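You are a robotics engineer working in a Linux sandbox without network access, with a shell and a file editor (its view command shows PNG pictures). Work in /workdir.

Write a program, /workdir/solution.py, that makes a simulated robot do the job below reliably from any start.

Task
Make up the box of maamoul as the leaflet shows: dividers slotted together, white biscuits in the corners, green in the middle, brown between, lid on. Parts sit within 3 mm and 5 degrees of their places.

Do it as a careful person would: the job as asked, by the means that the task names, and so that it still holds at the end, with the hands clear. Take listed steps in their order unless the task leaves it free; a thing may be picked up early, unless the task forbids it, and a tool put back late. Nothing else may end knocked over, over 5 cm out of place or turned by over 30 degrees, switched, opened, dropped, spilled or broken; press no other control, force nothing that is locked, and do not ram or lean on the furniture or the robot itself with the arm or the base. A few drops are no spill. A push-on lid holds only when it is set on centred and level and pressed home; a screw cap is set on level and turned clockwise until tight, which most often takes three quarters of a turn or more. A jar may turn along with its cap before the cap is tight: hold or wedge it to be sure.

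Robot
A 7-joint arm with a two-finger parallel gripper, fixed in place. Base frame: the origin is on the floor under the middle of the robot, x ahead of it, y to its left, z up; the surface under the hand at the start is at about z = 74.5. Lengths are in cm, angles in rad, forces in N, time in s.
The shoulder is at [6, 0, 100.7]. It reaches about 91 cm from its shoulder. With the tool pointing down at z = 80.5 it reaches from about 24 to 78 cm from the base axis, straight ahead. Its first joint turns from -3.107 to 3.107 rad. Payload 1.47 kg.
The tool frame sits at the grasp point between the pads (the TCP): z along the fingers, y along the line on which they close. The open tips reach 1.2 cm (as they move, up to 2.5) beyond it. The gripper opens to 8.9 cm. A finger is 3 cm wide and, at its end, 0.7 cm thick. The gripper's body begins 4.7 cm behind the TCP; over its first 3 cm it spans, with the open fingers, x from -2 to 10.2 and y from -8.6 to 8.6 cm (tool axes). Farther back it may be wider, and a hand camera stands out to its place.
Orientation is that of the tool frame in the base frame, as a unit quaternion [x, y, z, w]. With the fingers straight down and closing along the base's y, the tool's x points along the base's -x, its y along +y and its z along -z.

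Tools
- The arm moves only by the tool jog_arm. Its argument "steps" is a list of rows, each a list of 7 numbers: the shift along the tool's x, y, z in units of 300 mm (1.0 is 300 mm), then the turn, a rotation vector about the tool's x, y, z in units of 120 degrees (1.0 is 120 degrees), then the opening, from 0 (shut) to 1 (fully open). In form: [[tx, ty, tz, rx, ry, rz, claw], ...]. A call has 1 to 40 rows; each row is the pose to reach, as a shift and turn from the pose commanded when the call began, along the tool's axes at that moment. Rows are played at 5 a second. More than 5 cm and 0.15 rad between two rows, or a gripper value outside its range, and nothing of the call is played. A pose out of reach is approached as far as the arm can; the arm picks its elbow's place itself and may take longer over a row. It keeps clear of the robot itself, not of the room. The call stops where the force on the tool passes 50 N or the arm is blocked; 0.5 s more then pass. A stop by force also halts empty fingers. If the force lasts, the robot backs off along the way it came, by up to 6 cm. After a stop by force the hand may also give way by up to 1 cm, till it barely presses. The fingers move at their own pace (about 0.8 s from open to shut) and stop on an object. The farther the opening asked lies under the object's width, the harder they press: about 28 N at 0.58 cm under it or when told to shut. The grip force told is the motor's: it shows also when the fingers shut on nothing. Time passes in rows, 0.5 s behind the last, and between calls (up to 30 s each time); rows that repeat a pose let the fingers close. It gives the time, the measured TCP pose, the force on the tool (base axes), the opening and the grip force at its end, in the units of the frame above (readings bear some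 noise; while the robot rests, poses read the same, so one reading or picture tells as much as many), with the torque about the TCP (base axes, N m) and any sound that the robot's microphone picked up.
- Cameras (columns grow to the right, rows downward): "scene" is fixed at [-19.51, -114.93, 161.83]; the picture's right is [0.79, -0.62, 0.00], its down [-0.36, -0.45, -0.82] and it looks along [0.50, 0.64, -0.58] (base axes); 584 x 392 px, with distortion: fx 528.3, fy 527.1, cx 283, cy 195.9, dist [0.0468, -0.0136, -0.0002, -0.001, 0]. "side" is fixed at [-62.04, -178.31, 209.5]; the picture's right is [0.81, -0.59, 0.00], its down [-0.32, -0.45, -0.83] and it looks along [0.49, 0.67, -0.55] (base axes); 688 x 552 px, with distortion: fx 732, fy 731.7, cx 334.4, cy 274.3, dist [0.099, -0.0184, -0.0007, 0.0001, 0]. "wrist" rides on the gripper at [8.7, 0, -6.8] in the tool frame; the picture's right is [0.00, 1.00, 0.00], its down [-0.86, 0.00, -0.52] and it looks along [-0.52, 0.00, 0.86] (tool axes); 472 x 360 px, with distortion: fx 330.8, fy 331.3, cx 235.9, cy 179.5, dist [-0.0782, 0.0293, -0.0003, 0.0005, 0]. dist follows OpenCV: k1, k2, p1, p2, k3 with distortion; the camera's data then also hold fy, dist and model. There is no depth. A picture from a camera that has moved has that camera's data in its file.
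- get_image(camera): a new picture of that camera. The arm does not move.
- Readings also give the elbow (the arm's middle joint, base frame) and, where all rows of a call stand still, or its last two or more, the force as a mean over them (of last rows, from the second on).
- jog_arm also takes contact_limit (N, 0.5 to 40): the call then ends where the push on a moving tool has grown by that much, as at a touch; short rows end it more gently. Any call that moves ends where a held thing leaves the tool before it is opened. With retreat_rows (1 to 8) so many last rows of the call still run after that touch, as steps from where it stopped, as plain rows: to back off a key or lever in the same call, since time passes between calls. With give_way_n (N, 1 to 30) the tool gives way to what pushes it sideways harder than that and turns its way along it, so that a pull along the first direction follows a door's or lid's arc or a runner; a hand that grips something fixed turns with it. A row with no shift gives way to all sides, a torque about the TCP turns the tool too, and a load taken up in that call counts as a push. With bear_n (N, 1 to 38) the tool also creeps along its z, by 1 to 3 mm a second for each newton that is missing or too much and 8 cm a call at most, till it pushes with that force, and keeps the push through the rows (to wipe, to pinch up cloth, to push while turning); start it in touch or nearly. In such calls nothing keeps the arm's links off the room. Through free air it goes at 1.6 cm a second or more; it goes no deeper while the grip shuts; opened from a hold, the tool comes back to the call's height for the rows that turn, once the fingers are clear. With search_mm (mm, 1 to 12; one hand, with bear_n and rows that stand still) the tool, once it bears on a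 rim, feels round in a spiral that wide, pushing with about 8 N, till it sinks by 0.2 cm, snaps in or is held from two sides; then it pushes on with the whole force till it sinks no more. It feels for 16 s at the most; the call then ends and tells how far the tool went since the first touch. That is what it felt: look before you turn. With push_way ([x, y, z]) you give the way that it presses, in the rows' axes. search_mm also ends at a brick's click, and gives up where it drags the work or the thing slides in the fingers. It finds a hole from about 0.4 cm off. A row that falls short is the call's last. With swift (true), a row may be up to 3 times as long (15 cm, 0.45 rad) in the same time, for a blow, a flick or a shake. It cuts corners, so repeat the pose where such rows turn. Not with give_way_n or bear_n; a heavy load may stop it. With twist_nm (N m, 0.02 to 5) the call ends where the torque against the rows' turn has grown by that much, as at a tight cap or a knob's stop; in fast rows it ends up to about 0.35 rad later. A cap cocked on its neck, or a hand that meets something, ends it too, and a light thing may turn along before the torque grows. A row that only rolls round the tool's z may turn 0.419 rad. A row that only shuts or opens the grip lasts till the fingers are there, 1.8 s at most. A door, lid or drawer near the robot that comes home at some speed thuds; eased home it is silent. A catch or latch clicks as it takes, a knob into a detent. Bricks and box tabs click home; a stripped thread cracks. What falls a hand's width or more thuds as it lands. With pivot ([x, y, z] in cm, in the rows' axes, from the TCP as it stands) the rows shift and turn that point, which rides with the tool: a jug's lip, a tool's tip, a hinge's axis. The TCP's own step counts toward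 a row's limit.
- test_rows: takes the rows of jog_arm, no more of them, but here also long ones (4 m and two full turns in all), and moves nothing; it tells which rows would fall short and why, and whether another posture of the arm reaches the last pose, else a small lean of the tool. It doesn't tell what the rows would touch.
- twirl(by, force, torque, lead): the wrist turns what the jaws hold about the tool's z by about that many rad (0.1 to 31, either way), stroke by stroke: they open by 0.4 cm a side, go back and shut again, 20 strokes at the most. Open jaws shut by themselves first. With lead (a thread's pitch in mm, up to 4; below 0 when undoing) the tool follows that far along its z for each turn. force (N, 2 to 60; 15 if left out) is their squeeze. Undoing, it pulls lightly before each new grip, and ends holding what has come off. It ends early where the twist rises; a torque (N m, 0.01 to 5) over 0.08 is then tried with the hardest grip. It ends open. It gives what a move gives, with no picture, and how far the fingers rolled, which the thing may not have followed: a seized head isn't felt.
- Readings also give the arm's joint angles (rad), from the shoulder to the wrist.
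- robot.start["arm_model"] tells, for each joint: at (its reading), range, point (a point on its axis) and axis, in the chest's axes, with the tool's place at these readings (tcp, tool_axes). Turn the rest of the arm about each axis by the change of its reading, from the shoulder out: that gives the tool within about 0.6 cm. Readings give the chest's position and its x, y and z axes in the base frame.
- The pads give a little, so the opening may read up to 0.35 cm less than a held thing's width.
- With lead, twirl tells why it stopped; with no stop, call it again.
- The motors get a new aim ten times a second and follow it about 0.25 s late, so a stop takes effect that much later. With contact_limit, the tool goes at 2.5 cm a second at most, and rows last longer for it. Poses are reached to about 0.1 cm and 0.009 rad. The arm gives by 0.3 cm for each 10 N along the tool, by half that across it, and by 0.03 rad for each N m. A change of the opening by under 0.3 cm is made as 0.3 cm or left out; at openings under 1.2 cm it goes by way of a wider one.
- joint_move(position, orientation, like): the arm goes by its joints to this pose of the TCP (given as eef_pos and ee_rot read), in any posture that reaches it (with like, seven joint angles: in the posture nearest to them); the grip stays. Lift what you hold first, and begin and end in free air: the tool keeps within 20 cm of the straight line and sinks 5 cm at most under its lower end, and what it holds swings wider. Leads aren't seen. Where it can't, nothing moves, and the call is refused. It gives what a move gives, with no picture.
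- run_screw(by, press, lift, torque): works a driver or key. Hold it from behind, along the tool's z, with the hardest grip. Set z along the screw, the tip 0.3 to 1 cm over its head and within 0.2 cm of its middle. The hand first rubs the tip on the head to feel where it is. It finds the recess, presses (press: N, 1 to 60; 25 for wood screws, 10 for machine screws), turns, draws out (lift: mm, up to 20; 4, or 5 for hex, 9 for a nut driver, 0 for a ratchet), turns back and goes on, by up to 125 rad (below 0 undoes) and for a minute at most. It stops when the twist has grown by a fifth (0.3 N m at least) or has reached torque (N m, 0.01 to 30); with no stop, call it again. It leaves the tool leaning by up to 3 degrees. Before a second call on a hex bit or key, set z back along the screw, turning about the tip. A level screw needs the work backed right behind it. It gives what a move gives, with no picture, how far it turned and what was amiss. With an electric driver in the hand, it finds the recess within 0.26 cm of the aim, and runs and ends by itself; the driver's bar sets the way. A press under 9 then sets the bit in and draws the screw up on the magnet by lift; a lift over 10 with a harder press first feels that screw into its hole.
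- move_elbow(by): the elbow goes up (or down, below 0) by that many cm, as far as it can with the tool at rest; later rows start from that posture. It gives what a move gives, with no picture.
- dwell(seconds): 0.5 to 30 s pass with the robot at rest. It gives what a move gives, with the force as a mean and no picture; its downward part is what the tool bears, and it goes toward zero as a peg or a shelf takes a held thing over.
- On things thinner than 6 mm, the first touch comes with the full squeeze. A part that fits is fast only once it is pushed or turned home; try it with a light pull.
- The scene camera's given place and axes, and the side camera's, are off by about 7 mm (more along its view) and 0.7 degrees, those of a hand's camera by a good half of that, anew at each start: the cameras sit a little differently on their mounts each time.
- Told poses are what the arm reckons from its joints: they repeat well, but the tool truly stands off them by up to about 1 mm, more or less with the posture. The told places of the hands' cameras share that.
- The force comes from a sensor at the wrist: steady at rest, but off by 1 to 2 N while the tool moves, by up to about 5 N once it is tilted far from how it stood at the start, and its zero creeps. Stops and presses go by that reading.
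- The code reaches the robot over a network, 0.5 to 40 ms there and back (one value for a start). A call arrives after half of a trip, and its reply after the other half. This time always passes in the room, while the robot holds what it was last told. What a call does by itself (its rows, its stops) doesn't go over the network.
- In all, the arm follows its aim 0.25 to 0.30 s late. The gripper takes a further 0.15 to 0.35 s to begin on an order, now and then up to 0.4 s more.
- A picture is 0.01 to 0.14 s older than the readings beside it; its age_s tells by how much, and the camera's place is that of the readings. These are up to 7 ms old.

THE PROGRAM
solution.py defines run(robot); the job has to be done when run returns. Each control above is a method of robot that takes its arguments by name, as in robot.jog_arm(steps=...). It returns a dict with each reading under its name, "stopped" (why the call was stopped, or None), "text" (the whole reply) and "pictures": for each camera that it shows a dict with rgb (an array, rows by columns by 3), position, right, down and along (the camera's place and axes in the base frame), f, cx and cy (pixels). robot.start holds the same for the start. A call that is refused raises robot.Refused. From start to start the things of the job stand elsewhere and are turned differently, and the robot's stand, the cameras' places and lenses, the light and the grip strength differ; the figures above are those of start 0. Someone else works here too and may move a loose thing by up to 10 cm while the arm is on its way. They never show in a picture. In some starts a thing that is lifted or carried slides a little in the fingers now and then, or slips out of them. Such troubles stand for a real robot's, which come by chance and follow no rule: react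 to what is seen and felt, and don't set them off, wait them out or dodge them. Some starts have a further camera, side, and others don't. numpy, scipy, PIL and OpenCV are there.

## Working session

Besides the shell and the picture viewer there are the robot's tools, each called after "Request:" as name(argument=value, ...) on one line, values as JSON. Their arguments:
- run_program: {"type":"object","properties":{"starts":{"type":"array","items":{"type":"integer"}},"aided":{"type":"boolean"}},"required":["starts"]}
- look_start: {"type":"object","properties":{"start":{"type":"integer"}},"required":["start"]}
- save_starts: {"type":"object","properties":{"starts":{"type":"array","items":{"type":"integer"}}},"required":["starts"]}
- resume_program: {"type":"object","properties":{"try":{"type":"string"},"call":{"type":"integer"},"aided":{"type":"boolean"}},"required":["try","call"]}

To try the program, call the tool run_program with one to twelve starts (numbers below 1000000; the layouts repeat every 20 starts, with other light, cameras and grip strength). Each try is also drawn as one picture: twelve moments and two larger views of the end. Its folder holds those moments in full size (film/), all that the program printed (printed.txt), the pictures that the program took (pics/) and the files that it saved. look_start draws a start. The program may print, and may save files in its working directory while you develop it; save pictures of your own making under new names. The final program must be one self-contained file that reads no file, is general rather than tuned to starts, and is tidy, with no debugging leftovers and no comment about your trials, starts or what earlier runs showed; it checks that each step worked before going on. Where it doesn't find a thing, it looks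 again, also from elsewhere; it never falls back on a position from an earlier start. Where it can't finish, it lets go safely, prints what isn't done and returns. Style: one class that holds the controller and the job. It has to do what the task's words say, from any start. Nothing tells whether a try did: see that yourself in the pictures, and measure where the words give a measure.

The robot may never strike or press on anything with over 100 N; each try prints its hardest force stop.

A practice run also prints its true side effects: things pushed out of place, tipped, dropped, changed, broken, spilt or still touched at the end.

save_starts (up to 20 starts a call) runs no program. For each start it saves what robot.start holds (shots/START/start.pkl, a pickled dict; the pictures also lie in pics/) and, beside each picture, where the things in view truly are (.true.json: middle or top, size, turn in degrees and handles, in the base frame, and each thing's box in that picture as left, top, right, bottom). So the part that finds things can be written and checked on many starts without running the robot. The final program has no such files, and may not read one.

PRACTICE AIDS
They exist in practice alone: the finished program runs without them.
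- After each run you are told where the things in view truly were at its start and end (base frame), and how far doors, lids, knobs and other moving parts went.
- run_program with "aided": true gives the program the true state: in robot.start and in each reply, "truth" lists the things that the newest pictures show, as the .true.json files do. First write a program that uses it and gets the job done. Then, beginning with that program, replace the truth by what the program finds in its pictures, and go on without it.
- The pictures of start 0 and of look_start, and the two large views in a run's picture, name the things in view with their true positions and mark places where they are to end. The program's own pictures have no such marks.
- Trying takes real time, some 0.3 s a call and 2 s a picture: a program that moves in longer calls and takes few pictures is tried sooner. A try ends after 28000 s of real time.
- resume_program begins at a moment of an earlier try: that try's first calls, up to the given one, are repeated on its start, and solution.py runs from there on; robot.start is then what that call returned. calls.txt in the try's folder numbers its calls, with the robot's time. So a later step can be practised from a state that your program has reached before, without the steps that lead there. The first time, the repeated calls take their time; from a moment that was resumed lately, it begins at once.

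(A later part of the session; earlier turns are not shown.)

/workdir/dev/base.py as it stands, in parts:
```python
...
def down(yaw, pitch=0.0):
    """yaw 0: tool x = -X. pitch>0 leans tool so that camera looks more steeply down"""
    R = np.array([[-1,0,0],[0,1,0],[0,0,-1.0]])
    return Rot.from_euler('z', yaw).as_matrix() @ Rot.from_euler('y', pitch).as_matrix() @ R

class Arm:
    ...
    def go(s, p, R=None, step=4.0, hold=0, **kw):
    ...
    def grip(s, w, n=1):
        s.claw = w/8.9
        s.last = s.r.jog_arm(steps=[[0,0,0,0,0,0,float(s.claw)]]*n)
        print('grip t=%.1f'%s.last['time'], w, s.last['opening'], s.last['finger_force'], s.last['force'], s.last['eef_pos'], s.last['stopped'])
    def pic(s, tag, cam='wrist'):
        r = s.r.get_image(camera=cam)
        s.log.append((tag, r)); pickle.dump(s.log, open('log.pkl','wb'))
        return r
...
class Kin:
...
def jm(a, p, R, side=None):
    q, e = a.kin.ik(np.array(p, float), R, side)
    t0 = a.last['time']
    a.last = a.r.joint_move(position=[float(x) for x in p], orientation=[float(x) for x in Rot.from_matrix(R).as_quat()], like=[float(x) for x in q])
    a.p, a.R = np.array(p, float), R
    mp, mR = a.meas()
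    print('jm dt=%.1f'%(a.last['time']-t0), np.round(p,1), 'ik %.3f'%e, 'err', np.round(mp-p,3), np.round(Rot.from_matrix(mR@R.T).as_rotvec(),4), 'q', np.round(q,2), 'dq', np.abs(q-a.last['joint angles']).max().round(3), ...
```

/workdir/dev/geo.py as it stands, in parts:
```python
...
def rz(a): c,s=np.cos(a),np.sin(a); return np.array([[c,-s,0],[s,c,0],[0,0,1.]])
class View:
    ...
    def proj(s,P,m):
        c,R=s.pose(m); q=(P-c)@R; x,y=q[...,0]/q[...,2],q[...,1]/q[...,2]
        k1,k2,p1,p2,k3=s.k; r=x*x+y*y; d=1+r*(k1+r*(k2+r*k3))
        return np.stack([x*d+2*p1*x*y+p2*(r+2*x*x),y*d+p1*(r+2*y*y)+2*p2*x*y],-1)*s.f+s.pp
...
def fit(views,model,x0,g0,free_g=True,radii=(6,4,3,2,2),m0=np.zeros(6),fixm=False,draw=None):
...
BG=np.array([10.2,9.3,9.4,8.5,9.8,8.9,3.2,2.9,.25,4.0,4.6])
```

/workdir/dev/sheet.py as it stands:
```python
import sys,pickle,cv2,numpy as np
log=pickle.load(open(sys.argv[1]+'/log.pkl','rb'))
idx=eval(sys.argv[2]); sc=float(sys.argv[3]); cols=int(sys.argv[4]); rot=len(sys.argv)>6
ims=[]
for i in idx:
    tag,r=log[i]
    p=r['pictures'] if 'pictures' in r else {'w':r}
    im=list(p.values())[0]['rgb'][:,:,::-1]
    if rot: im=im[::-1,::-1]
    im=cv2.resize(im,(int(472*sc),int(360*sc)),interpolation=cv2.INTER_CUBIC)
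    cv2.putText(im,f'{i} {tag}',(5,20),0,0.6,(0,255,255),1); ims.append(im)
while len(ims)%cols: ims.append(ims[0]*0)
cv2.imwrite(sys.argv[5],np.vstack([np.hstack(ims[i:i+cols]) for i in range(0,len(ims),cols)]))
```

```bash
cd /workdir && grep -E "^(TRY|BISC|DOWN|TRUTH|STOP)|^grip t=[0-9.]+ (0|3\.|4\.0)" runs/004_start0/printed.txt | cut -c1-170 | grep -v "STOP stopped in row.*force on"; python3 - <<'E'
import pickle
log=pickle.load(open('/workdir/runs/004_start0/log.pkl','rb')); print([(i,t) for i,(t,r) in enumerate(log)])
E
```

```text
grip t=6.6 0 0.41 26.8 [0.0, 0.0, 0.3] [46.18, -4.63, 78.05] None
TRUTH [([48.4, 0.3, 76.3], 1.0, 0), ([48.5, -4.5, 84.3], 1.0, 0)]
TRY 0 0 B [ 47.151 -21.848  79.133  -1.571] err [-0.005  0.045] yawerr 0.007 h -0.25 True [0.3, -0.2, 0.7] [0.02, 0.04, -0.01]
TRY 0 0.1 B [ 47.159 -21.831  79.141  -1.572] err [-0.068  0.113] yawerr 0.009 h -0.3 True [0.4, 0.3, 0.1] [-0.03, 0.0, 0.02]
TRY 0 -0.1 B [ 47.123 -21.854  79.145  -1.573] err [ 0.014 -0.072] yawerr 0.023 h -0.56 False [0.3, 0.0, 0.4] [-0.01, 0.03, -0.02]
TRY 0 0.17 B [ 47.136 -21.802  79.141  -1.569] err [0.027 0.195] yawerr -0.003 h 0.01 True [0.1, 0.4, 1.2] [-0.11, 0.06, -0.03]
TRY 0 -0.17 B [ 47.125 -21.795  79.141  -1.569] err [-0.075 -0.176] yawerr -0.005 h -0.01 True [0.2, -0.5, 1.5] [-0.06, 0.05, -0.02]
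TRY 0 0.25 B [ 47.135 -21.803  79.146  -1.569] err [-0.024  0.284] yawerr -0.003 h 0.0 True [0.0, 0.7, 0.5] [-0.1, 0.01, -0.01]
TRY 0 -0.25 B [ 47.127 -21.811  79.132  -1.57 ] err [ 0.017 -0.264] yawerr 0.002 h -0.04 True [0.2, -0.7, 0.3] [0.07, 0.02, -0.01]
TRY 0.1 0 B [ 47.126 -21.8    79.129  -1.569] err [0.139 0.027] yawerr -0.022 h -0.54 False [0.3, 0.2, 0.0] [-0.03, 0.04, -0.01]
TRY -0.1 0 B [ 47.118 -21.811  79.141  -1.569] err [-0.093  0.027] yawerr -0.017 h -0.36 True [-0.1, -0.4, 1.5] [0.06, 0.02, 0.01]
TRY 0.2 0 B [ 47.116 -21.789  79.15   -1.57 ] err [ 0.207 -0.034] yawerr -0.011 h -0.17 True [0.2, 0.0, 0.2] [-0.01, 0.04, -0.01]
TRY -0.2 0 B [ 47.1   -21.819  79.125  -1.569] err [-0.172 -0.   ] yawerr -0.013 h -0.38 True [0.3, -0.3, 0.2] [0.04, 0.04, -0.01]
TRY 0.3 0 B [ 47.076 -21.815  79.146  -1.57 ] err [ 0.286 -0.033] yawerr 0.01 h -0.03 True [-0.3, 0.6, 0.9] [-0.01, 0.07, -0.04]
TRY -0.3 0 B [ 47.118 -21.807  79.125  -1.57 ] err [-0.266  0.049] yawerr 0.009 h -0.45 True [0.4, -0.1, 0.2] [0.0, 0.07, 0.0]
TRY 0 0 B [ 47.116 -21.817  79.143  -1.57 ] err [-0.002  0.026] yawerr 0.022 h -0.52 False [0.6, -0.5, 1.2] [0.04, 0.05, -0.04]
DOWN [50.03, -24.01, 78.29]
TRUTH [([48.4, 0.3, 76.3], 1.0, 0), ([50.1, -21.7, 76.4], 90.0, 0)]
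grip t=84.3 4.0 4.01 0.2 [0.5, 0.2, 0.3] [40.55, 12.32, 77.59] None
BISC walnut maamoul 4.0 4.01 0.1 [([40.6, 12.3, 76.3], 0, [4.0, 4.0, 2.6])]
grip t=89.0 3.9 3.91 0.1 [0.3, 0.1, 0.4] [40.56, 12.34, 77.62] None
BISC walnut maamoul 3.9 3.91 0.8 [([40.6, 12.4, 77.3], 0, [4.0, 4.0, 2.6])]
grip t=94.6 3.8 3.91 4.2 [0.4, 0.1, 0.3] [40.58, 12.36, 77.61] None
BISC walnut maamoul 3.8 3.91 3.5 [([40.6, 12.4, 77.3], 0, [4.0, 4.0, 2.6])]
grip t=99.5 3.7 3.91 8.0 [0.3, 0.1, 0.3] [40.6, 12.36, 77.6] None
BISC walnut maamoul 3.7 3.91 7.4 [([40.6, 12.4, 77.3], 0, [4.0, 4.0, 2.6])]
grip t=104.4 3.6 3.91 10.3 [0.2, 0.3, 0.4] [40.57, 12.34, 77.59] None
BISC walnut maamoul 3.6 3.91 10.8 [([40.6, 12.4, 77.3], 0, [4.0, 4.0, 2.6])]
grip t=114.2 4.0 4.03 0.1 [0.0, 0.1, 0.3] [48.03, 12.46, 77.59] None
BISC date maamoul 4.0 4.03 0.0 []
grip t=119.0 3.9 3.91 0.1 [0.3, 0.2, 0.3] [48.05, 12.47, 77.63] None
BISC date maamoul 3.9 3.91 0.0 []
grip t=123.7 3.8 3.84 0.1 [0.5, 0.1, 0.3] [48.12, 12.44, 77.59] None
BISC date maamoul 3.8 3.84 0.0 []
grip t=128.6 3.7 3.72 0.0 [0.6, 0.0, 0.3] [48.12, 12.44, 77.65] None
BISC date maamoul 3.7 3.72 0.1 []
grip t=139.6 0 3.89 28.0 [0.5, 0.1, 0.3] [55.57, 12.56, 77.65] None
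BISC date maamoul 0 3.89 27.8 []
grip t=149.7 4.0 4.03 0.0 [0.3, 0.1, 0.5] [56.53, 4.71, 77.54] None
BISC pistachio maamoul 4.0 4.03 0.0 [([56.6, 4.8, 76.1], 0, [4.0, 4.0, 2.2])]
grip t=154.4 3.9 3.91 0.0 [0.1, 0.2, 0.1] [56.63, 4.77, 77.6] None
BISC pistachio maamoul 3.9 3.91 0.0 [([56.6, 4.8, 76.1], 0, [4.0, 4.0, 2.2])]
grip t=160.1 3.8 3.91 3.1 [0.3, 0.1, 0.4] [56.61, 4.76, 77.59] None
BISC pistachio maamoul 3.8 3.91 3.5 [([56.6, 4.8, 77.1], 0, [4.0, 4.0, 2.2])]
grip t=164.8 3.7 3.91 7.8 [0.2, 0.4, 0.3] [56.6, 4.71, 77.57] None
BISC pistachio maamoul 3.7 3.91 8.0 [([56.6, 4.8, 77.1], 0, [4.0, 4.0, 2.2])]
grip t=178.7 0 2.4 28.1 [-0.4, 1.0, 1.3] [44.72, -58.53, 79.1] None
TRUTH [([44.8, -58.6, 86.6], -8.0, 0)]
TRUTH [([47.2, -21.8, 86.7], 90.0, 0)]
TRUTH [([47.2, -21.7, 80.1], 90.0, 0)]
TRUTH [([47.2, -21.7, 80.1], 90.0, 0)]
[(0, 'divlook'), (1, 'divnear'), (2, 'divat'), (3, 'divheld'), (4, 'lifted'), (5, 'over'), (6, 'hover'), (7, 'hover'), (8, 'hover'), (9, 'hover'), (10, 'hover'), (11, 'hover'), (12, 'hover'), (13, 'hover'), (14, 'hover'), (15, 'hover'), (16, 'hover'), (17, 'hover'), (18, 'hover'), (19, 'hover'), (20, 'placed'), (21, 'after'), (22, 'walnut maamoul'), (23, 'bh'), (24, 'bh'), (25, 'bh'), (26, 'bh'), (27, 'bh'), (28, 'date maamoul'), (29, 'bh'), (30, 'bh'), (31, 'bh'), (32, 'bh'), (33, 'date maamoul'), (34, 'bh'), (35, 'pistachio maamoul'), (36, 'bh'), (37, 'bh'), (38, 'bh'), (39, 'bh'), (40, 'lid'), (41, 'lidheld'), (42, 'lidup'), (43, 'lidover'), (44, 'lidover'), (45, 's'), (46, 'lidon'), (47, 'lidon')]
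```

```bash
cd /workdir && python3 dev/sheet.py runs/004_start0 "[0,1,3,4,6,21,24,28,34,41,44,45]" 1.05 4 v/a.png
```

```text
(no output)
```

View /workdir/v/a.png

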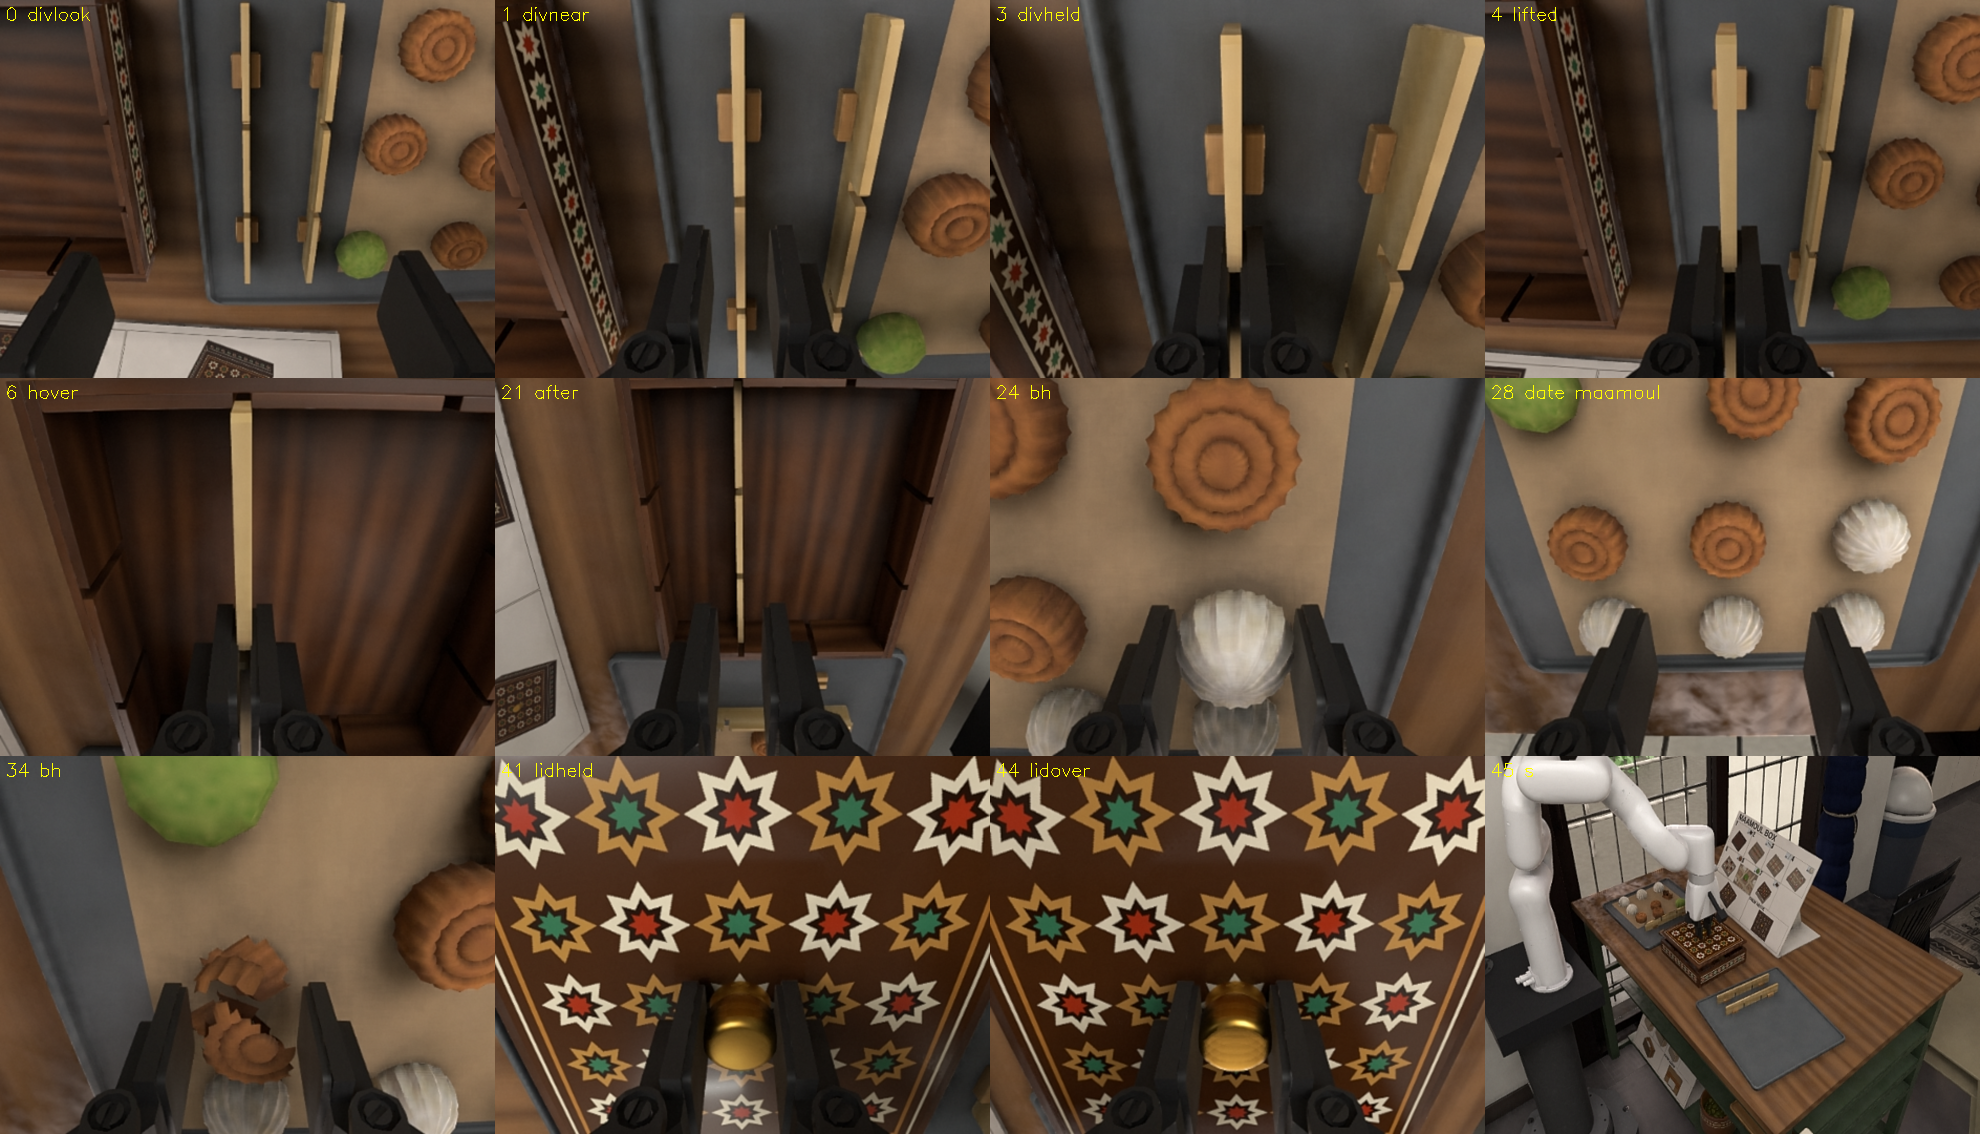

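```bash
cd /workdir
cat > /tmp/d.py <<'E'
import sys; sys.path.insert(0,'dev')
from geo import *
M=np.r_[0.069,0.218,0.366,np.radians([-0.138,0.006,0.112])]
l2=pickle.load(open('runs/002_start0/log.pkl','rb')); l4=pickle.load(open('runs/004_start0/log.pkl','rb'))
print([t for t in l2[2][1]['truth'] if 'leaf' in t['name']])
def ortho(r,o,ex,ey,w,h,s):
    v=View(r['pictures']['wrist']); X,Y=np.meshgrid((np.arange(int(w*s))+.5)/s-w/2,(np.arange(int(h*s))+.5)/s-h/2)
    uv=v.proj(np.array(o)+X[...,None]*ex+Y[...,None]*ey,M).astype(np.float32)
    im=cv2.remap(v.rgb[:,:,::-1].copy(),uv[...,0],uv[...,1],cv2.INTER_CUBIC)
    for x in range(-int(w/2),int(w/2)+1):
        for y in range(-int(h/2),int(h/2)+1): cv2.circle(im,(int((x+w/2)*s),int((y+h/2)*s)),2 if x%5==0 and y%5==0 else 1,(255,255,0),-1)
    return im
R=rz(np.radians(-8)); off=np.array([-.12,-.05,0])
a=ortho(l4[40][1],np.array([44.8,-58.5,76.2])+off,R[:,0],R[:,1],22,20,50)
R1=rz(np.radians(1))
b=ortho(l2[10][1],np.array([48.5,-4.7,77.6])+off,R1[:,0],-R1[:,2],22,7,50)[110:]
c=ortho(l2[12][1],np.array([47.1,-41.3,77.6])+off,R[:,0],-R[:,2],22,7,50)[110:]
cv2.imwrite('v/a.png',np.vstack([a,b,c]))
E
python3 /tmp/d.py
```

```text
[{'name': 'maamoul box leaflet', 'centre': [76.2, -16.6, 87.8], 'size': [42.0, 19.3, 26.5], 'yaw': -94.0, 'tilt': 0, 'foot_top_z': [74.5, 101.0]}]
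```

View /workdir/v/a.png

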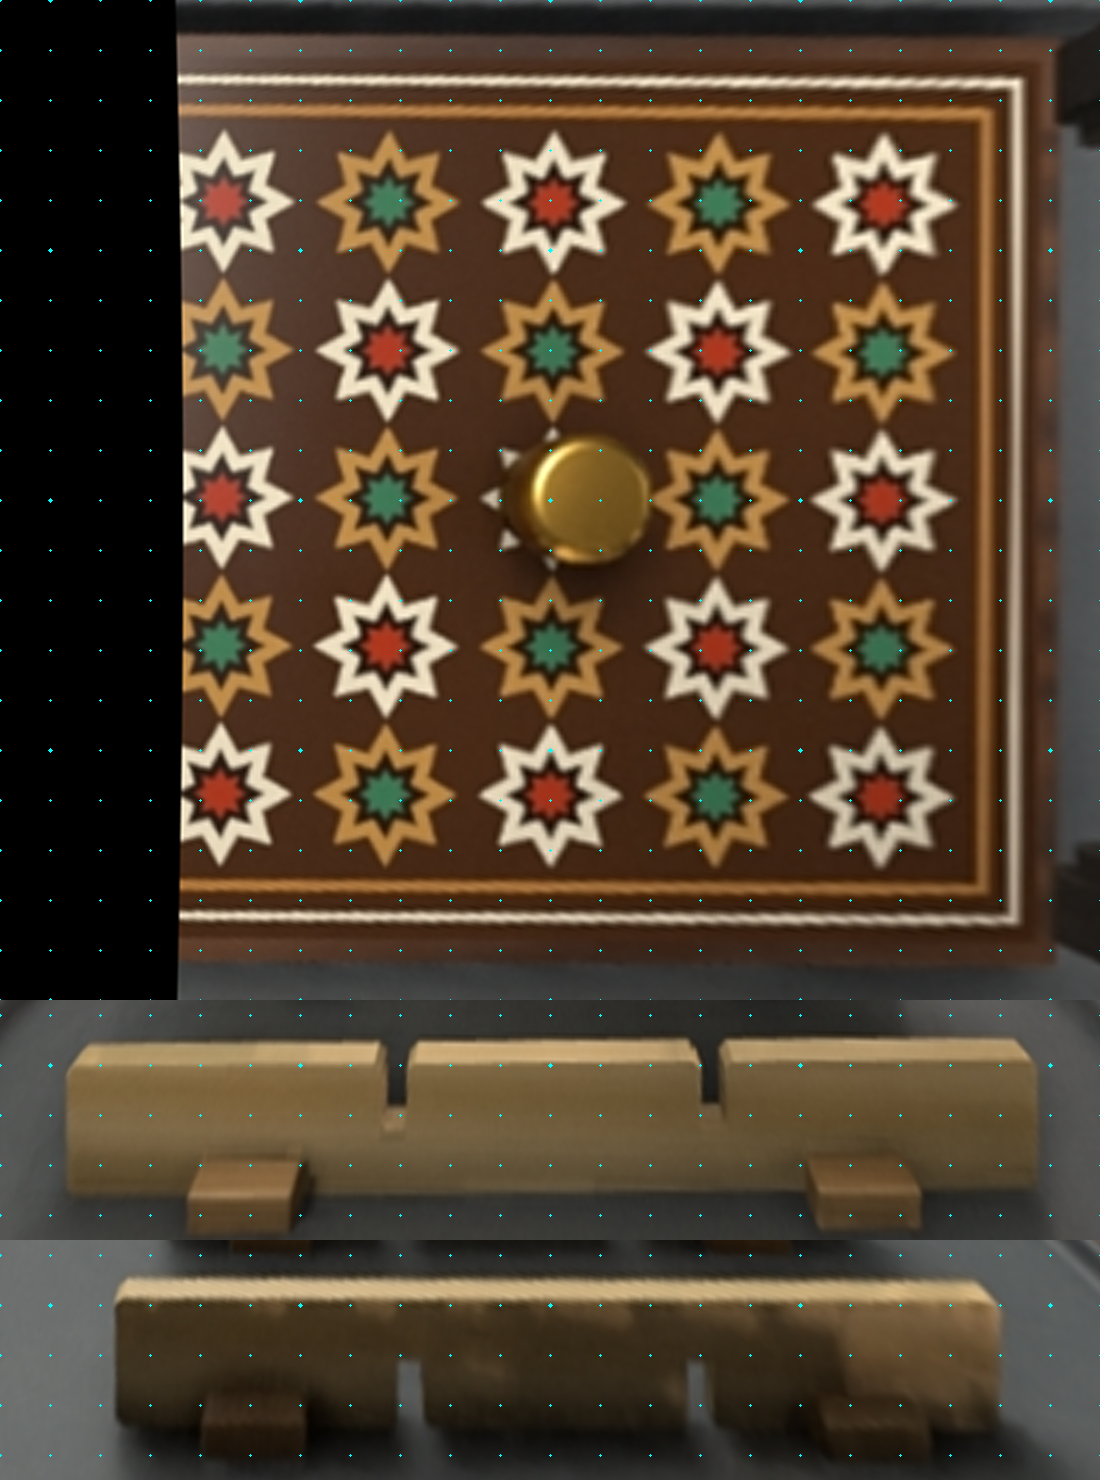

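Request:
save_starts(starts=[20,21,22,23,24,25,26,27,28,29,30,31,32,33,34,35,36,37,38,39])

```text
shots/20: start.pkl, pics/000_scene.true.json, pics/000_wrist.true.json, pics/000_side.true.json
shots/21: start.pkl, pics/000_scene.true.json, pics/000_wrist.true.json, pics/000_side.true.json
shots/22: start.pkl, pics/000_scene.true.json, pics/000_wrist.true.json, pics/000_side.true.json
shots/23: start.pkl, pics/000_scene.true.json, pics/000_wrist.true.json, pics/000_side.true.json
shots/24: start.pkl, pics/000_scene.true.json, pics/000_wrist.true.json, pics/000_side.true.json
shots/25: start.pkl, pics/000_scene.true.json, pics/000_wrist.true.json, pics/000_side.true.json
shots/26: start.pkl, pics/000_scene.true.json, pics/000_wrist.true.json, pics/000_side.true.json
shots/27: start.pkl, pics/000_scene.true.json, pics/000_wrist.true.json, pics/000_side.true.json
shots/28: start.pkl, pics/000_scene.true.json, pics/000_wrist.true.json, pics/000_side.true.json
shots/29: start.pkl, pics/000_scene.true.json, pics/000_wrist.true.json, pics/000_side.true.json
shots/30: start.pkl, pics/000_scene.true.json, pics/000_wrist.true.json, pics/000_side.true.json
shots/31: start.pkl, pics/000_scene.true.json, pics/000_wrist.true.json, pics/000_side.true.json
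shots/32: start.pkl, pics/000_scene.true.json, pics/000_wrist.true.json, pics/000_side.true.json
shots/33: start.pkl, pics/000_scene.true.json, pics/000_wrist.true.json, pics/000_side.true.json
shots/34: start.pkl, pics/000_scene.true.json, pics/000_wrist.true.json, pics/000_side.true.json
shots/35: start.pkl, pics/000_scene.true.json, pics/000_wrist.true.json, pics/000_side.true.json
shots/36: start.pkl, pics/000_scene.true.json, pics/000_wrist.true.json, pics/000_side.true.json
shots/37: start.pkl, pics/000_scene.true.json, pics/000_wrist.true.json, pics/000_side.true.json
shots/38: start.pkl, pics/000_scene.true.json, pics/000_wrist.true.json, pics/000_side.true.json
shots/39: start.pkl, pics/000_scene.true.json, pics/000_wrist.true.json, pics/000_side.true.json
```

```bash
cd /workdir && cat > dev/e4.py <<'E'
def run(robot):
    a = Arm(robot); a.kin = Kin(robot.start)
    T = {}
    for t in robot.start['truth']: T.setdefault(t['name'], []).append(t)
    M=np.r_[0.069,0.218,0.366,np.radians([-0.138,0.006,0.112])]; G=BG*.996
    B=np.array([47.16,-21.853,79.16,-1.573]); off=np.array([-.12,-.05,0])
    R=down(B[3]+1.5*np.pi)
    jm(a,B[:3]+[0,0,8],R); a.grip(3.9)
    for gap in (2.6,2.2,1.8,1.5,1.35,1.2,1.1,1.0,.9,.8,.7,.5):
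        p=B[:3]+rz(B[3])@[9.4-1.955-gap,0,2.8]
        a.go(p,R); r=a.pic('p'); B=fit([View(r['pictures']['wrist'],3.9)],boxmodel,B,G,False,(8,3,2),M,True)[0][:4]
        p=B[:3]+rz(B[3])@[9.38-1.955-gap,0,2.6]; a.go(p,R)
        r=a.go(p-[0,0,4.1],R,step=.11,contact_limit=2); q=(np.array(r['eef_pos'])-B[:3])@rz(B[3])
        print('PROBE',gap,'true gap %.2f'%(9.38-q[0]-r['opening']/2),'tip depth %.2f'%(2.32-q[2]),bool(r['stopped']),r['force'],r['opening'],B)
        a.go(p,R)
    a.go(B[:3]+[0,0,8],R)
    R=down(np.pi/2)
    for name,i,hs in (('walnut maamoul',1,(.6,.9,1.2,1.5,1.8)),('date maamoul',3,(.6,1.0,1.3,1.6,1.8)),('pistachio maamoul',0,(.6,.9,1.2,1.5,1.8))):
        c=np.array(T[name][i]['centre'])+off; c[2]=75.05+2.32
        a.grip(5.2); jm(a,c+[0,0,8],R); a.pic(name); a.go(c+[0,0,3.3],R)
        for h in hs:
            t=a.pic('b'); x=min([x for x in t['truth'] if x['name']==name],key=lambda x:np.hypot(*(c-x['centre'])[:2])); c[:2]=(np.array(x['centre'])+off)[:2]
            a.go(np.r_[c[:2],a.p[2]],R); a.go(c+[0,0,h],R); r0=dict(a.last); a.grip(3.78,3); r1=a.last; r=a.go(c+[0,0,h+.8],R,step=.5); t=a.pic('bh')
            print('BISC',name,h,r0['eef_pos'],r1['opening'],r1['finger_force'],r['opening'],r['finger_force'],[(x['centre'],x['tilt']) for x in t['truth'] if x['name']==name and np.hypot(*(c-x['centre'])[:2])<2])
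            a.go(c+[0,0,h],R,step=.5); a.grip(4.8)
        a.go(c+[0,0,8],R)
E
cat dev/geo.py dev/base.py dev/e4.py > solution.py; sed -i "s/^        print('go t=.*/        pass/; s/^        print('grip t=.*/        pass/" solution.py
```

```text
(no output)
```

Request:
run_program(starts=[0], aided=true)

```text
start 0: the program ran to its end; ended at 212 s after 198 calls; force stops 0; side effects: none; picture: runs/006_start0/film.png
truly, at the start (base frame, cm): inlaid box middle [47.3, -21.8, 76.8], turned -90.0 degrees; long divider middle [48.4, 0.3, 76.3], turned 1.0 degrees; short divider middle [47.1, -41.5, 76.3], turned -8.0 degrees; long divider middle [48.5, -4.5, 76.3], turned 1.0 degrees; short divider middle [46.5, -46.0, 76.3], turned -8.0 degrees; walnut maamoul middle [40.6, 18.4, 76.3], turned -89.0 degrees; walnut maamoul middle [40.7, 12.4, 76.3], turned -52.0 degrees; walnut maamoul middle [48.1, 18.5, 76.3], turned -15.0 degrees; walnut maamoul middle [55.6, 18.6, 76.3], turned 22.0 degrees; date maamoul middle [40.8, 6.4, 76.0], turned -89.0 degrees; date maamoul middle [48.2, 12.5, 76.0], turned -52.0 degrees; date maamoul middle [47.0, 5.3, 76.0], turned -123.0 degrees; date maamoul middle [55.7, 12.6, 76.0], turned 22.0 degrees; pistachio maamoul middle [56.7, 4.8, 76.1], turned -99.0 degrees; inlaid box lid middle [44.8, -58.5, 76.6], turned -8.0 degrees; maamoul tray middle [48.3, 7.3, 75.1], turned -89.0 degrees
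truly, at the end (base frame, cm): inlaid box middle [47.3, -21.8, 76.8], turned -90.0 degrees; long divider middle [48.4, 0.3, 76.3], turned 1.0 degrees; short divider middle [47.1, -41.5, 76.3], turned -8.0 degrees; long divider middle [48.5, -4.5, 76.3], turned 1.0 degrees; short divider middle [46.5, -46.0, 76.3], turned -8.0 degrees; walnut maamoul middle [40.6, 18.4, 76.3], turned -89.0 degrees; walnut maamoul middle [40.5, 12.3, 76.3], turned -50.0 degrees; walnut maamoul middle [48.1, 18.5, 76.3], turned -15.0 degrees; walnut maamoul middle [55.6, 18.6, 76.3], turned 22.0 degrees; date maamoul middle [40.8, 6.4, 76.0], turned -89.0 degrees; date maamoul middle [48.2, 12.5, 76.0], turned -52.0 degrees; date maamoul middle [47.0, 5.3, 76.0], turned -123.0 degrees; date maamoul middle [55.4, 12.6, 76.0], turned 18.0 degrees; pistachio maamoul middle [56.4, 4.8, 76.1], turned -101.0 degrees; inlaid box lid middle [44.8, -58.5, 76.6], turned -8.0 degrees; maamoul tray middle [48.3, 7.3, 75.1], turned -89.0 degrees
 commanded pose now lies on the row's line, as far along as the tool got
PROBE 0.8 true gap 0.81 tip depth 0.72 True [0.0, 0.7, 0.1] 3.89 [ 47.092 -21.853  79.125  -1.573]
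STOP stopped in row 5: the force on the tool changed by as much as was asked; the commanded pose now lies on the row's line, as far along as the tool got
PROBE 0.7 true gap 0.67 tip depth 0.01 True [0.1, 0.3, 0.4] 3.89 [ 47.083 -21.863  79.131  -1.574]
STOP stopped in row 5: the force on the tool changed by as much as was asked; the commanded pose now lies on the row's line, as far along as the tool got
PROBE 0.5 true gap 0.50 tip depth -0.07 True [0.3, 0.6, 0.4] 3.91 [ 47.099 -21.867  79.111  -1.573]
jm dt=3.5 [40.6 12.4 85.4] ik 0.000 err [-0.03  0.03  0.02] [-0.001  0.001  0.   ] q [ 0.34 -0.16 -0.    2.57  0.    0.73  1.91] dq 0.042 [6.51, 0.4, 130.5] None
BISC walnut maamoul 0.6 [40.58, 12.37, 77.94] 3.89 0.8 3.89 1.3 [([40.6, 12.4, 77.1], 0)]
BISC walnut maamoul 0.9 [40.44, 12.24, 78.29] 3.77 0.3 3.77 0.1 [([40.5, 12.3, 76.3], 0)]
BISC walnut maamoul 1.2 [40.35, 12.32, 78.54] 3.77 0.1 3.77 0.0 [([40.5, 12.3, 76.3], 0)]
BISC walnut maamoul 1.5 [40.39, 12.19, 78.85] 3.77 0.1 3.77 0.1 [([40.5, 12.3, 76.3], 0)]
BISC walnut maamoul 1.8 [40.39, 12.26, 79.14] 3.77 0.1 3.77 0.1 [([40.5, 12.3, 76.3], 0)]
jm dt=1.6 [55.6 12.5 85.4] ik 0.000 err [ 0.04  0.02 -0.03] [-0.    -0.003 -0.003] q [0.25 0.28 0.   2.04 0.   0.83 1.82] dq 0.014 [18.69, 3.08, 127.4] None
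BISC date maamoul 0.6 [55.65, 12.54, 78.02] 3.96 3.8 3.96 3.9 [([55.6, 12.6, 76.7], 0)]
BISC date maamoul 1.0 [55.46, 12.65, 78.36] 3.96 5.7 3.96 5.7 [([55.5, 12.7, 76.8], 0)]
BISC date maamoul 1.3 [55.39, 12.68, 78.69] 3.79 1.1 3.77 0.0 [([55.3, 12.6, 76.0], 0)]
BISC date maamoul 1.6 [55.31, 12.58, 78.97] 3.79 0.1 3.79 0.1 [([55.4, 12.6, 76.0], 0)]
BISC date maamoul 1.8 [55.27, 12.51, 79.19] 3.79 0.1 3.79 0.2 [([55.4, 12.6, 76.0], 0)]
jm dt=1.1 [56.6  4.8 85.4] ik 0.000 err [-0.06 -0.05  0.02] [-0.    -0.003 -0.003] q [0.09 0.27 0.   2.05 0.   0.83 1.66] dq 0.054 [18.59, 1.5, 127.58] None
BISC pistachio maamoul 0.6 [56.55, 4.75, 77.99] 3.91 3.6 3.91 3.6 [([56.6, 4.9, 76.9], 0)]
BISC pistachio maamoul 0.9 [56.49, 4.79, 78.29] 3.91 5.7 3.91 6.0 [([56.5, 4.8, 76.9], 0)]
BISC pistachio maamoul 1.2 [56.34, 4.74, 78.58] 3.79 0.1 3.79 0.1 [([56.4, 4.8, 76.1], 0)]
BISC pistachio maamoul 1.5 [56.29, 4.81, 78.86] 3.79 0.0 3.79 0.2 [([56.4, 4.8, 76.1], 0)]
BISC pistachio maamoul 1.8 [56.27, 4.75, 79.19] 3.79 0.0 3.79 0.1 [([56.4, 4.8, 76.1], 0)]
```

```bash
cd /workdir && grep PROBE runs/006_start0/printed.txt | cut -c1-130; cat > /tmp/d.py <<'E'
import sys; sys.path.insert(0,'dev')
from geo import *
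l2=pickle.load(open('runs/002_start0/log.pkl','rb'))
def g(i,x0,x1): 
    im=l2[i][1]['pictures']['wrist']['rgb'][200:,x0:x1,::-1].astype(float)
    return cv2.resize(np.clip((im-5)*5,0,255).astype(np.uint8),None,fx=4,fy=4,interpolation=cv2.INTER_CUBIC)
cv2.imwrite('v/a.png',np.hstack([g(23,150,320),g(19,60,240)]))
E
python3 /tmp/d.py
```

```text
PROBE 2.6 true gap 2.61 tip depth 3.82 False [0.2, 0.0, 0.3] 3.91 [ 47.092 -21.821  79.096  -1.574]
PROBE 2.2 true gap 2.20 tip depth 3.82 False [0.1, 0.2, 0.0] 3.91 [ 47.114 -21.846  79.105  -1.575]
PROBE 1.8 true gap 1.81 tip depth 3.85 False [0.7, 0.1, 0.1] 3.91 [ 47.097 -21.853  79.097  -1.574]
PROBE 1.5 true gap 1.48 tip depth 3.79 False [0.1, 0.2, 0.0] 3.91 [ 47.099 -21.853  79.131  -1.574]
PROBE 1.35 true gap 1.35 tip depth 0.77 True [0.1, 0.0, 0.2] 3.91 [ 47.121 -21.83   79.163  -1.574]
PROBE 1.2 true gap 1.17 tip depth 0.77 True [0.1, 0.5, 0.6] 3.91 [ 47.106 -21.847  79.136  -1.574]
PROBE 1.1 true gap 1.04 tip depth 0.72 True [0.3, 0.5, 0.9] 3.91 [ 47.102 -21.847  79.116  -1.574]
PROBE 1.0 true gap 1.00 tip depth 0.75 True [0.0, 0.7, 0.4] 3.91 [ 47.12  -21.84   79.143  -1.573]
PROBE 0.9 true gap 0.92 tip depth 0.72 True [0.2, 0.6, 0.9] 3.91 [ 47.076 -21.849  79.1    -1.573]
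PROBE 0.8 true gap 0.81 tip depth 0.72 True [0.0, 0.7, 0.1] 3.89 [ 47.092 -21.853  79.125  -1.573]
PROBE 0.7 true gap 0.67 tip depth 0.01 True [0.1, 0.3, 0.4] 3.89 [ 47.083 -21.863  79.131  -1.574]
PROBE 0.5 true gap 0.50 tip depth -0.07 True [0.3, 0.6, 0.4] 3.91 [ 47.099 -21.867  79.111  -1.573]
```

View /workdir/v/a.png

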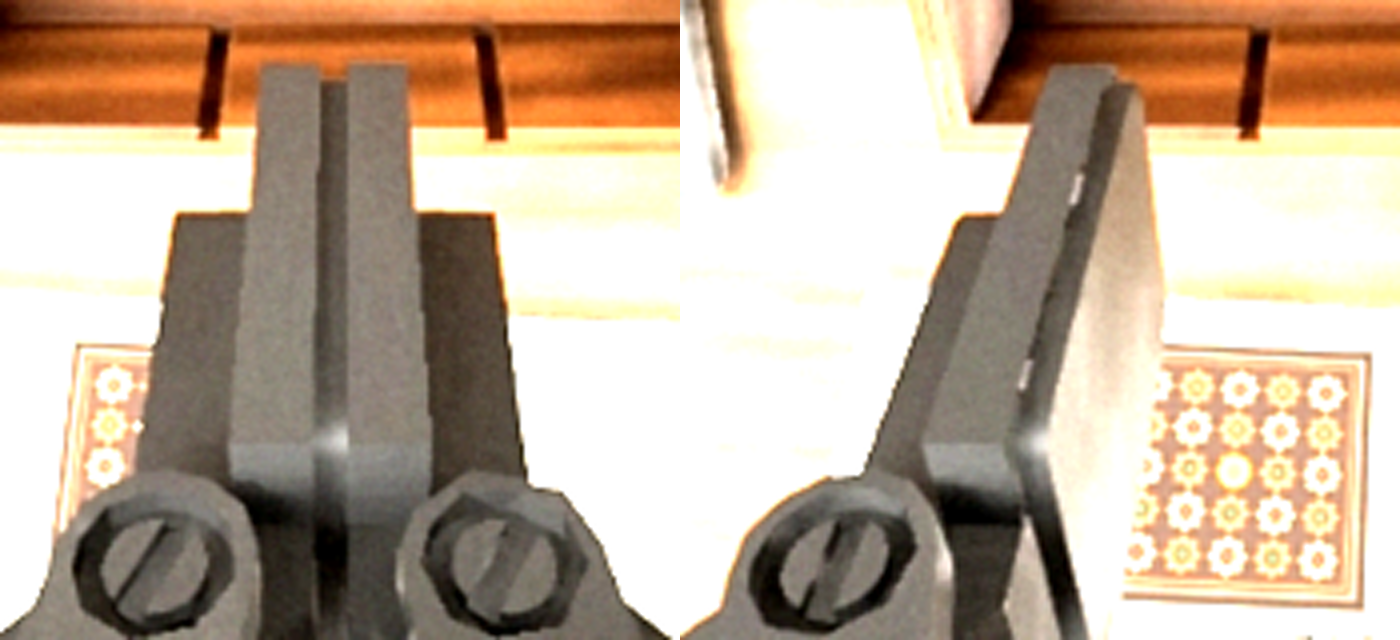

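```bash
cd /workdir
cat > dev/e5.py <<'E'
def run(robot):
    a = Arm(robot); a.kin = Kin(robot.start)
    T = {}
    for t in robot.start['truth']: T.setdefault(t['name'], []).append(t)
    off=np.array([-.02,-.02,0])
    R=down(np.pi/2)
    for name,i,hs in (('walnut maamoul',1,(.3,.9,1.2,1.5,1.8,2.0)),('date maamoul',3,(.3,1.2,1.4,1.6,1.75)),('pistachio maamoul',0,(.3,1.1,1.3,1.5,1.7))):
        c=np.array(T[name][i]['centre'])+off; c[2]=75.05+2.32
        def tr():
            t=a.pic('b'); return min([x for x in t['truth'] if x['name']==name],key=lambda x:np.hypot(*(c-x['centre'])[:2]))
        a.grip(4.9); jm(a,c+[0,0,8],R); a.pic(name); a.go(c+[0,0,3.3],R)
        w=3.9
        for h in hs:
            c[:2]=(np.array(tr()['centre'])+off)[:2]
            a.go(np.r_[c[:2],a.p[2]],R); a.go(c+[0,0,h],R); r0=dict(a.last); ask=w-.13
            for k in range(9):
                a.grip(ask,2); r1=a.last
                if r1['finger_force']>3.5: break
                ask=min(ask-.04,r1['opening']-.14); a.grip(ask+.5)
            w=r1['opening']
            r=a.go(c+[0,0,h+3],R,step=1); x1=tr(); a.go(c+[-5,0,h+3],R,step=2); a.go(c+[0,0,h+3],R,step=2); r2=robot.dwell(seconds=8); x2=tr()
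            print('BISC',name[:4],'h %.2f'%(r0['eef_pos'][2]-c[2]),r1['opening'],r1['finger_force'],'|',r['opening'],r['finger_force'],x1['foot_top_z'][0],x1['tilt'],'|',r2['opening'],r2['finger_force'],x2['foot_top_z'][0],x2['tilt'])
            a.go(c+[0,0,h],R,step=.5); a.grip(4.8)
        for d in (.6,1.2,1.8,2.4,3.0):
            c[:2]=(np.array(tr()['centre'])+off)[:2]
            a.go(np.r_[c[:2],a.p[2]],R); a.go(c+[0,0,.4],R); a.grip(3.79,2); a.go(c+[0,0,.4+d],R,step=1); x1=tr(); a.grip(4.2,3); x2=tr()
            print('DROP',name[:4],d,x1['centre'],x2['centre'],x2['tilt'],[l for l in a.last['text'].split('\n') if 'sound' in l or 'hear' in l]); a.grip(4.9)
        a.go(c+[0,0,8],R)
E
cat dev/geo.py dev/base.py dev/e5.py > solution.py; sed -i "s/^        print('go t=.*/        pass/; s/^        print('grip t=.*/        pass/; s/^    print('jm dt=.*/    pass/" solution.py
```

```text
(no output)
```

Request:
run_program(starts=[0], aided=true)

```text
start 0: the program crashed; ended at 507 s after 385 calls; force stops 0; side effects: maamoul pistachio0 broken; picture: runs/007_start0/film.png
truly, at the start (base frame, cm): inlaid box middle [47.3, -21.8, 76.8], turned -90.0 degrees; long divider middle [48.4, 0.3, 76.3], turned 1.0 degrees; short divider middle [47.1, -41.5, 76.3], turned -8.0 degrees; long divider middle [48.5, -4.5, 76.3], turned 1.0 degrees; short divider middle [46.5, -46.0, 76.3], turned -8.0 degrees; walnut maamoul middle [40.6, 18.4, 76.3], turned -89.0 degrees; walnut maamoul middle [40.7, 12.4, 76.3], turned -52.0 degrees; walnut maamoul middle [48.1, 18.5, 76.3], turned -15.0 degrees; walnut maamoul middle [55.6, 18.6, 76.3], turned 22.0 degrees; date maamoul middle [40.8, 6.4, 76.0], turned -89.0 degrees; date maamoul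 middle [48.2, 12.5, 76.0], turned -52.0 degrees; date maamoul middle [47.0, 5.3, 76.0], turned -123.0 degrees; date maamoul middle [55.7, 12.6, 76.0], turned 22.0 degrees; pistachio maamoul middle [56.7, 4.8, 76.1], turned -99.0 degrees; inlaid box lid middle [44.8, -58.5, 76.6], turned -8.0 degrees; maamoul tray middle [48.3, 7.3, 75.1], turned -89.0 degrees
truly, at the end (base frame, cm): inlaid box middle [47.3, -21.8, 76.8], turned -90.0 degrees; long divider middle [48.5, 0.3, 76.3], turned 1.0 degrees; short divider middle [47.1, -41.5, 76.3], turned -8.0 degrees; long divider middle [48.5, -4.5, 76.3], turned 1.0 degrees; short divider middle [46.5, -46.0, 76.3], turned -8.0 degrees; walnut maamoul middle [40.6, 18.4, 76.3], turned -89.0 degrees; walnut maamoul middle [41.5, 12.3, 76.3], turned -48.0 degrees; walnut maamoul middle [48.1, 18.5, 76.3], turned -15.0 degrees; walnut maamoul middle [55.6, 18.6, 76.3], turned 22.0 degrees; date maamoul middle [40.8, 6.4, 76.0], turned -89.0 degrees; date maamoul middle [48.2, 12.5, 76.0], turned -52.0 degrees; date maamoul middle [47.1, 5.3, 76.0], turned -123.0 degrees; date maamoul middle [55.9, 12.7, 76.0], turned 13.0 degrees; pistachio maamoul middle [849.8, -1520.2, -5998.9], turned -102.0 degrees; inlaid box lid middle [44.8, -58.5, 76.6], turned -8.0 degrees; maamoul tray middle [48.3, 7.3, 75.1], turned -89.0 degrees
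5.7 78.0 0
BISC waln h 0.92 3.77 6.8 | 3.77 7.4 77.9 0 | 3.77 7.4 77.9 0
BISC waln h 1.18 3.65 7.0 | 3.65 6.9 78.0 0 | 3.65 6.9 77.9 0
BISC waln h 1.45 3.55 3.8 | 3.55 3.5 78.0 0 | 3.55 3.9 78.0 0
STOP stopped in row 3: the held thing left the tool; the commanded pose is now the measured one
BISC waln h 1.74 2.95 4.8 | 2.76 0.1 75.0 0 | 2.76 0.1 75.0 0
BISC waln h 1.98 1.8 2.5 | 2.16 0.1 75.0 0 | 2.16 0.1 75.0 0
DROP waln 0.6 [41.0, 12.4, 76.9] [41.0, 12.4, 76.3] 0 []
DROP waln 1.2 [41.1, 12.4, 77.5] [41.2, 12.5, 76.3] 0 []
DROP waln 1.8 [41.4, 12.5, 78.1] [41.3, 12.5, 76.3] 0 []
DROP waln 2.4 [41.4, 12.5, 78.7] [41.4, 12.5, 76.3] 0 []
DROP waln 3.0 [41.5, 12.6, 79.3] [41.5, 12.3, 76.3] 0 []
BISC date h 0.30 3.96 4.2 | 3.96 4.5 78.1 0 | 3.96 4.4 78.0 0
BISC date h 1.21 3.96 5.2 | 3.96 5.8 78.0 0 | 3.96 5.7 78.0 0
BISC date h 1.40 3.53 3.6 | 3.53 3.0 77.8 0 | 3.53 3.8 77.8 0
BISC date h 1.67 3.48 6.7 | 3.48 6.8 78.0 0 | 3.48 7.5 78.0 0
BISC date h 1.79 1.92 1.0 | 2.23 0.2 75.0 0 | 2.23 0.0 75.0 0
DROP date 0.6 [55.9, 12.7, 76.6] [55.9, 12.7, 76.0] 0 []
DROP date 1.2 [55.9, 12.7, 77.2] [55.9, 12.7, 76.0] 0 []
DROP date 1.8 [55.9, 12.7, 77.7] [55.9, 12.7, 76.0] 0 []
DROP date 2.4 [55.9, 12.7, 78.4] [55.9, 12.7, 76.0] 0 []
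DROP date 3.0 [55.9, 12.7, 79.0] [55.9, 12.7, 76.0] 0 []
BISC pist h 0.31 3.96 5.7 | 3.96 5.8 78.1 0 | 3.96 5.6 78.0 0
BISC pist h 1.07 3.79 4.6 | 3.79 4.4 78.0 0 | 3.79 4.7 78.0 0
BISC pist h 1.34 3.67 5.9 | 3.67 5.4 78.0 0 | 3.65 5.8 77.9 0
BISC pist h 1.54 3.53 5.9 | 3.53 5.6 78.0 0 | 3.53 5.5 78.0 0
BISC pist h 1.70 1.97 0.3 | 2.35 0.0 -6000.2 4 | 2.35 0.0 -6000.2 4
Traceback (most recent call last):
  File "solution.py", line 191, in run
    a.go(np.r_[c[:2],a.p[2]],R); a.go(c+[0,0,.4],R); a.grip(3.79,2); a.go(c+[0,0,.4+d],R,step=1); x1=tr(); a.grip(4.2,3); x2=tr()
    ~~~~^^^^^^^^^^^^^^^^^^^^^^^
  File "solution.py", line 115, in go
    s.last = s.r.jog_arm(steps=[[float(x) for x in r] for r in rows], **kw)
             ~~~~~~~~~~~^^^^^^^^^^^^^^^^^^^^^^^^^^^^^^^^^^^^^^^^^^^^^^^^^^^
Refused: the rows must be a list of 1 to 40 entries
```

```bash
cd /workdir; head -20 $(ls -d runs/* | tail -1)/printed.txt | cut -c1-150
```

```text
BISC waln h 0.34 3.91 5.6 | 3.91 5.1 78.1 0 | 3.91 5.7 78.0 0
BISC waln h 0.92 3.77 6.8 | 3.77 7.4 77.9 0 | 3.77 7.4 77.9 0
BISC waln h 1.18 3.65 7.0 | 3.65 6.9 78.0 0 | 3.65 6.9 77.9 0
BISC waln h 1.45 3.55 3.8 | 3.55 3.5 78.0 0 | 3.55 3.9 78.0 0
STOP stopped in row 3: the held thing left the tool; the commanded pose is now the measured one
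BISC waln h 1.74 2.95 4.8 | 2.76 0.1 75.0 0 | 2.76 0.1 75.0 0
BISC waln h 1.98 1.8 2.5 | 2.16 0.1 75.0 0 | 2.16 0.1 75.0 0
DROP waln 0.6 [41.0, 12.4, 76.9] [41.0, 12.4, 76.3] 0 []
DROP waln 1.2 [41.1, 12.4, 77.5] [41.2, 12.5, 76.3] 0 []
DROP waln 1.8 [41.4, 12.5, 78.1] [41.3, 12.5, 76.3] 0 []
DROP waln 2.4 [41.4, 12.5, 78.7] [41.4, 12.5, 76.3] 0 []
DROP waln 3.0 [41.5, 12.6, 79.3] [41.5, 12.3, 76.3] 0 []
BISC date h 0.30 3.96 4.2 | 3.96 4.5 78.1 0 | 3.96 4.4 78.0 0
BISC date h 1.21 3.96 5.2 | 3.96 5.8 78.0 0 | 3.96 5.7 78.0 0
BISC date h 1.40 3.53 3.6 | 3.53 3.0 77.8 0 | 3.53 3.8 77.8 0
BISC date h 1.67 3.48 6.7 | 3.48 6.8 78.0 0 | 3.48 7.5 78.0 0
BISC date h 1.79 1.92 1.0 | 2.23 0.2 75.0 0 | 2.23 0.0 75.0 0
DROP date 0.6 [55.9, 12.7, 76.6] [55.9, 12.7, 76.0] 0 []
DROP date 1.2 [55.9, 12.7, 77.2] [55.9, 12.7, 76.0] 0 []
DROP date 1.8 [55.9, 12.7, 77.7] [55.9, 12.7, 76.0] 0 []
```

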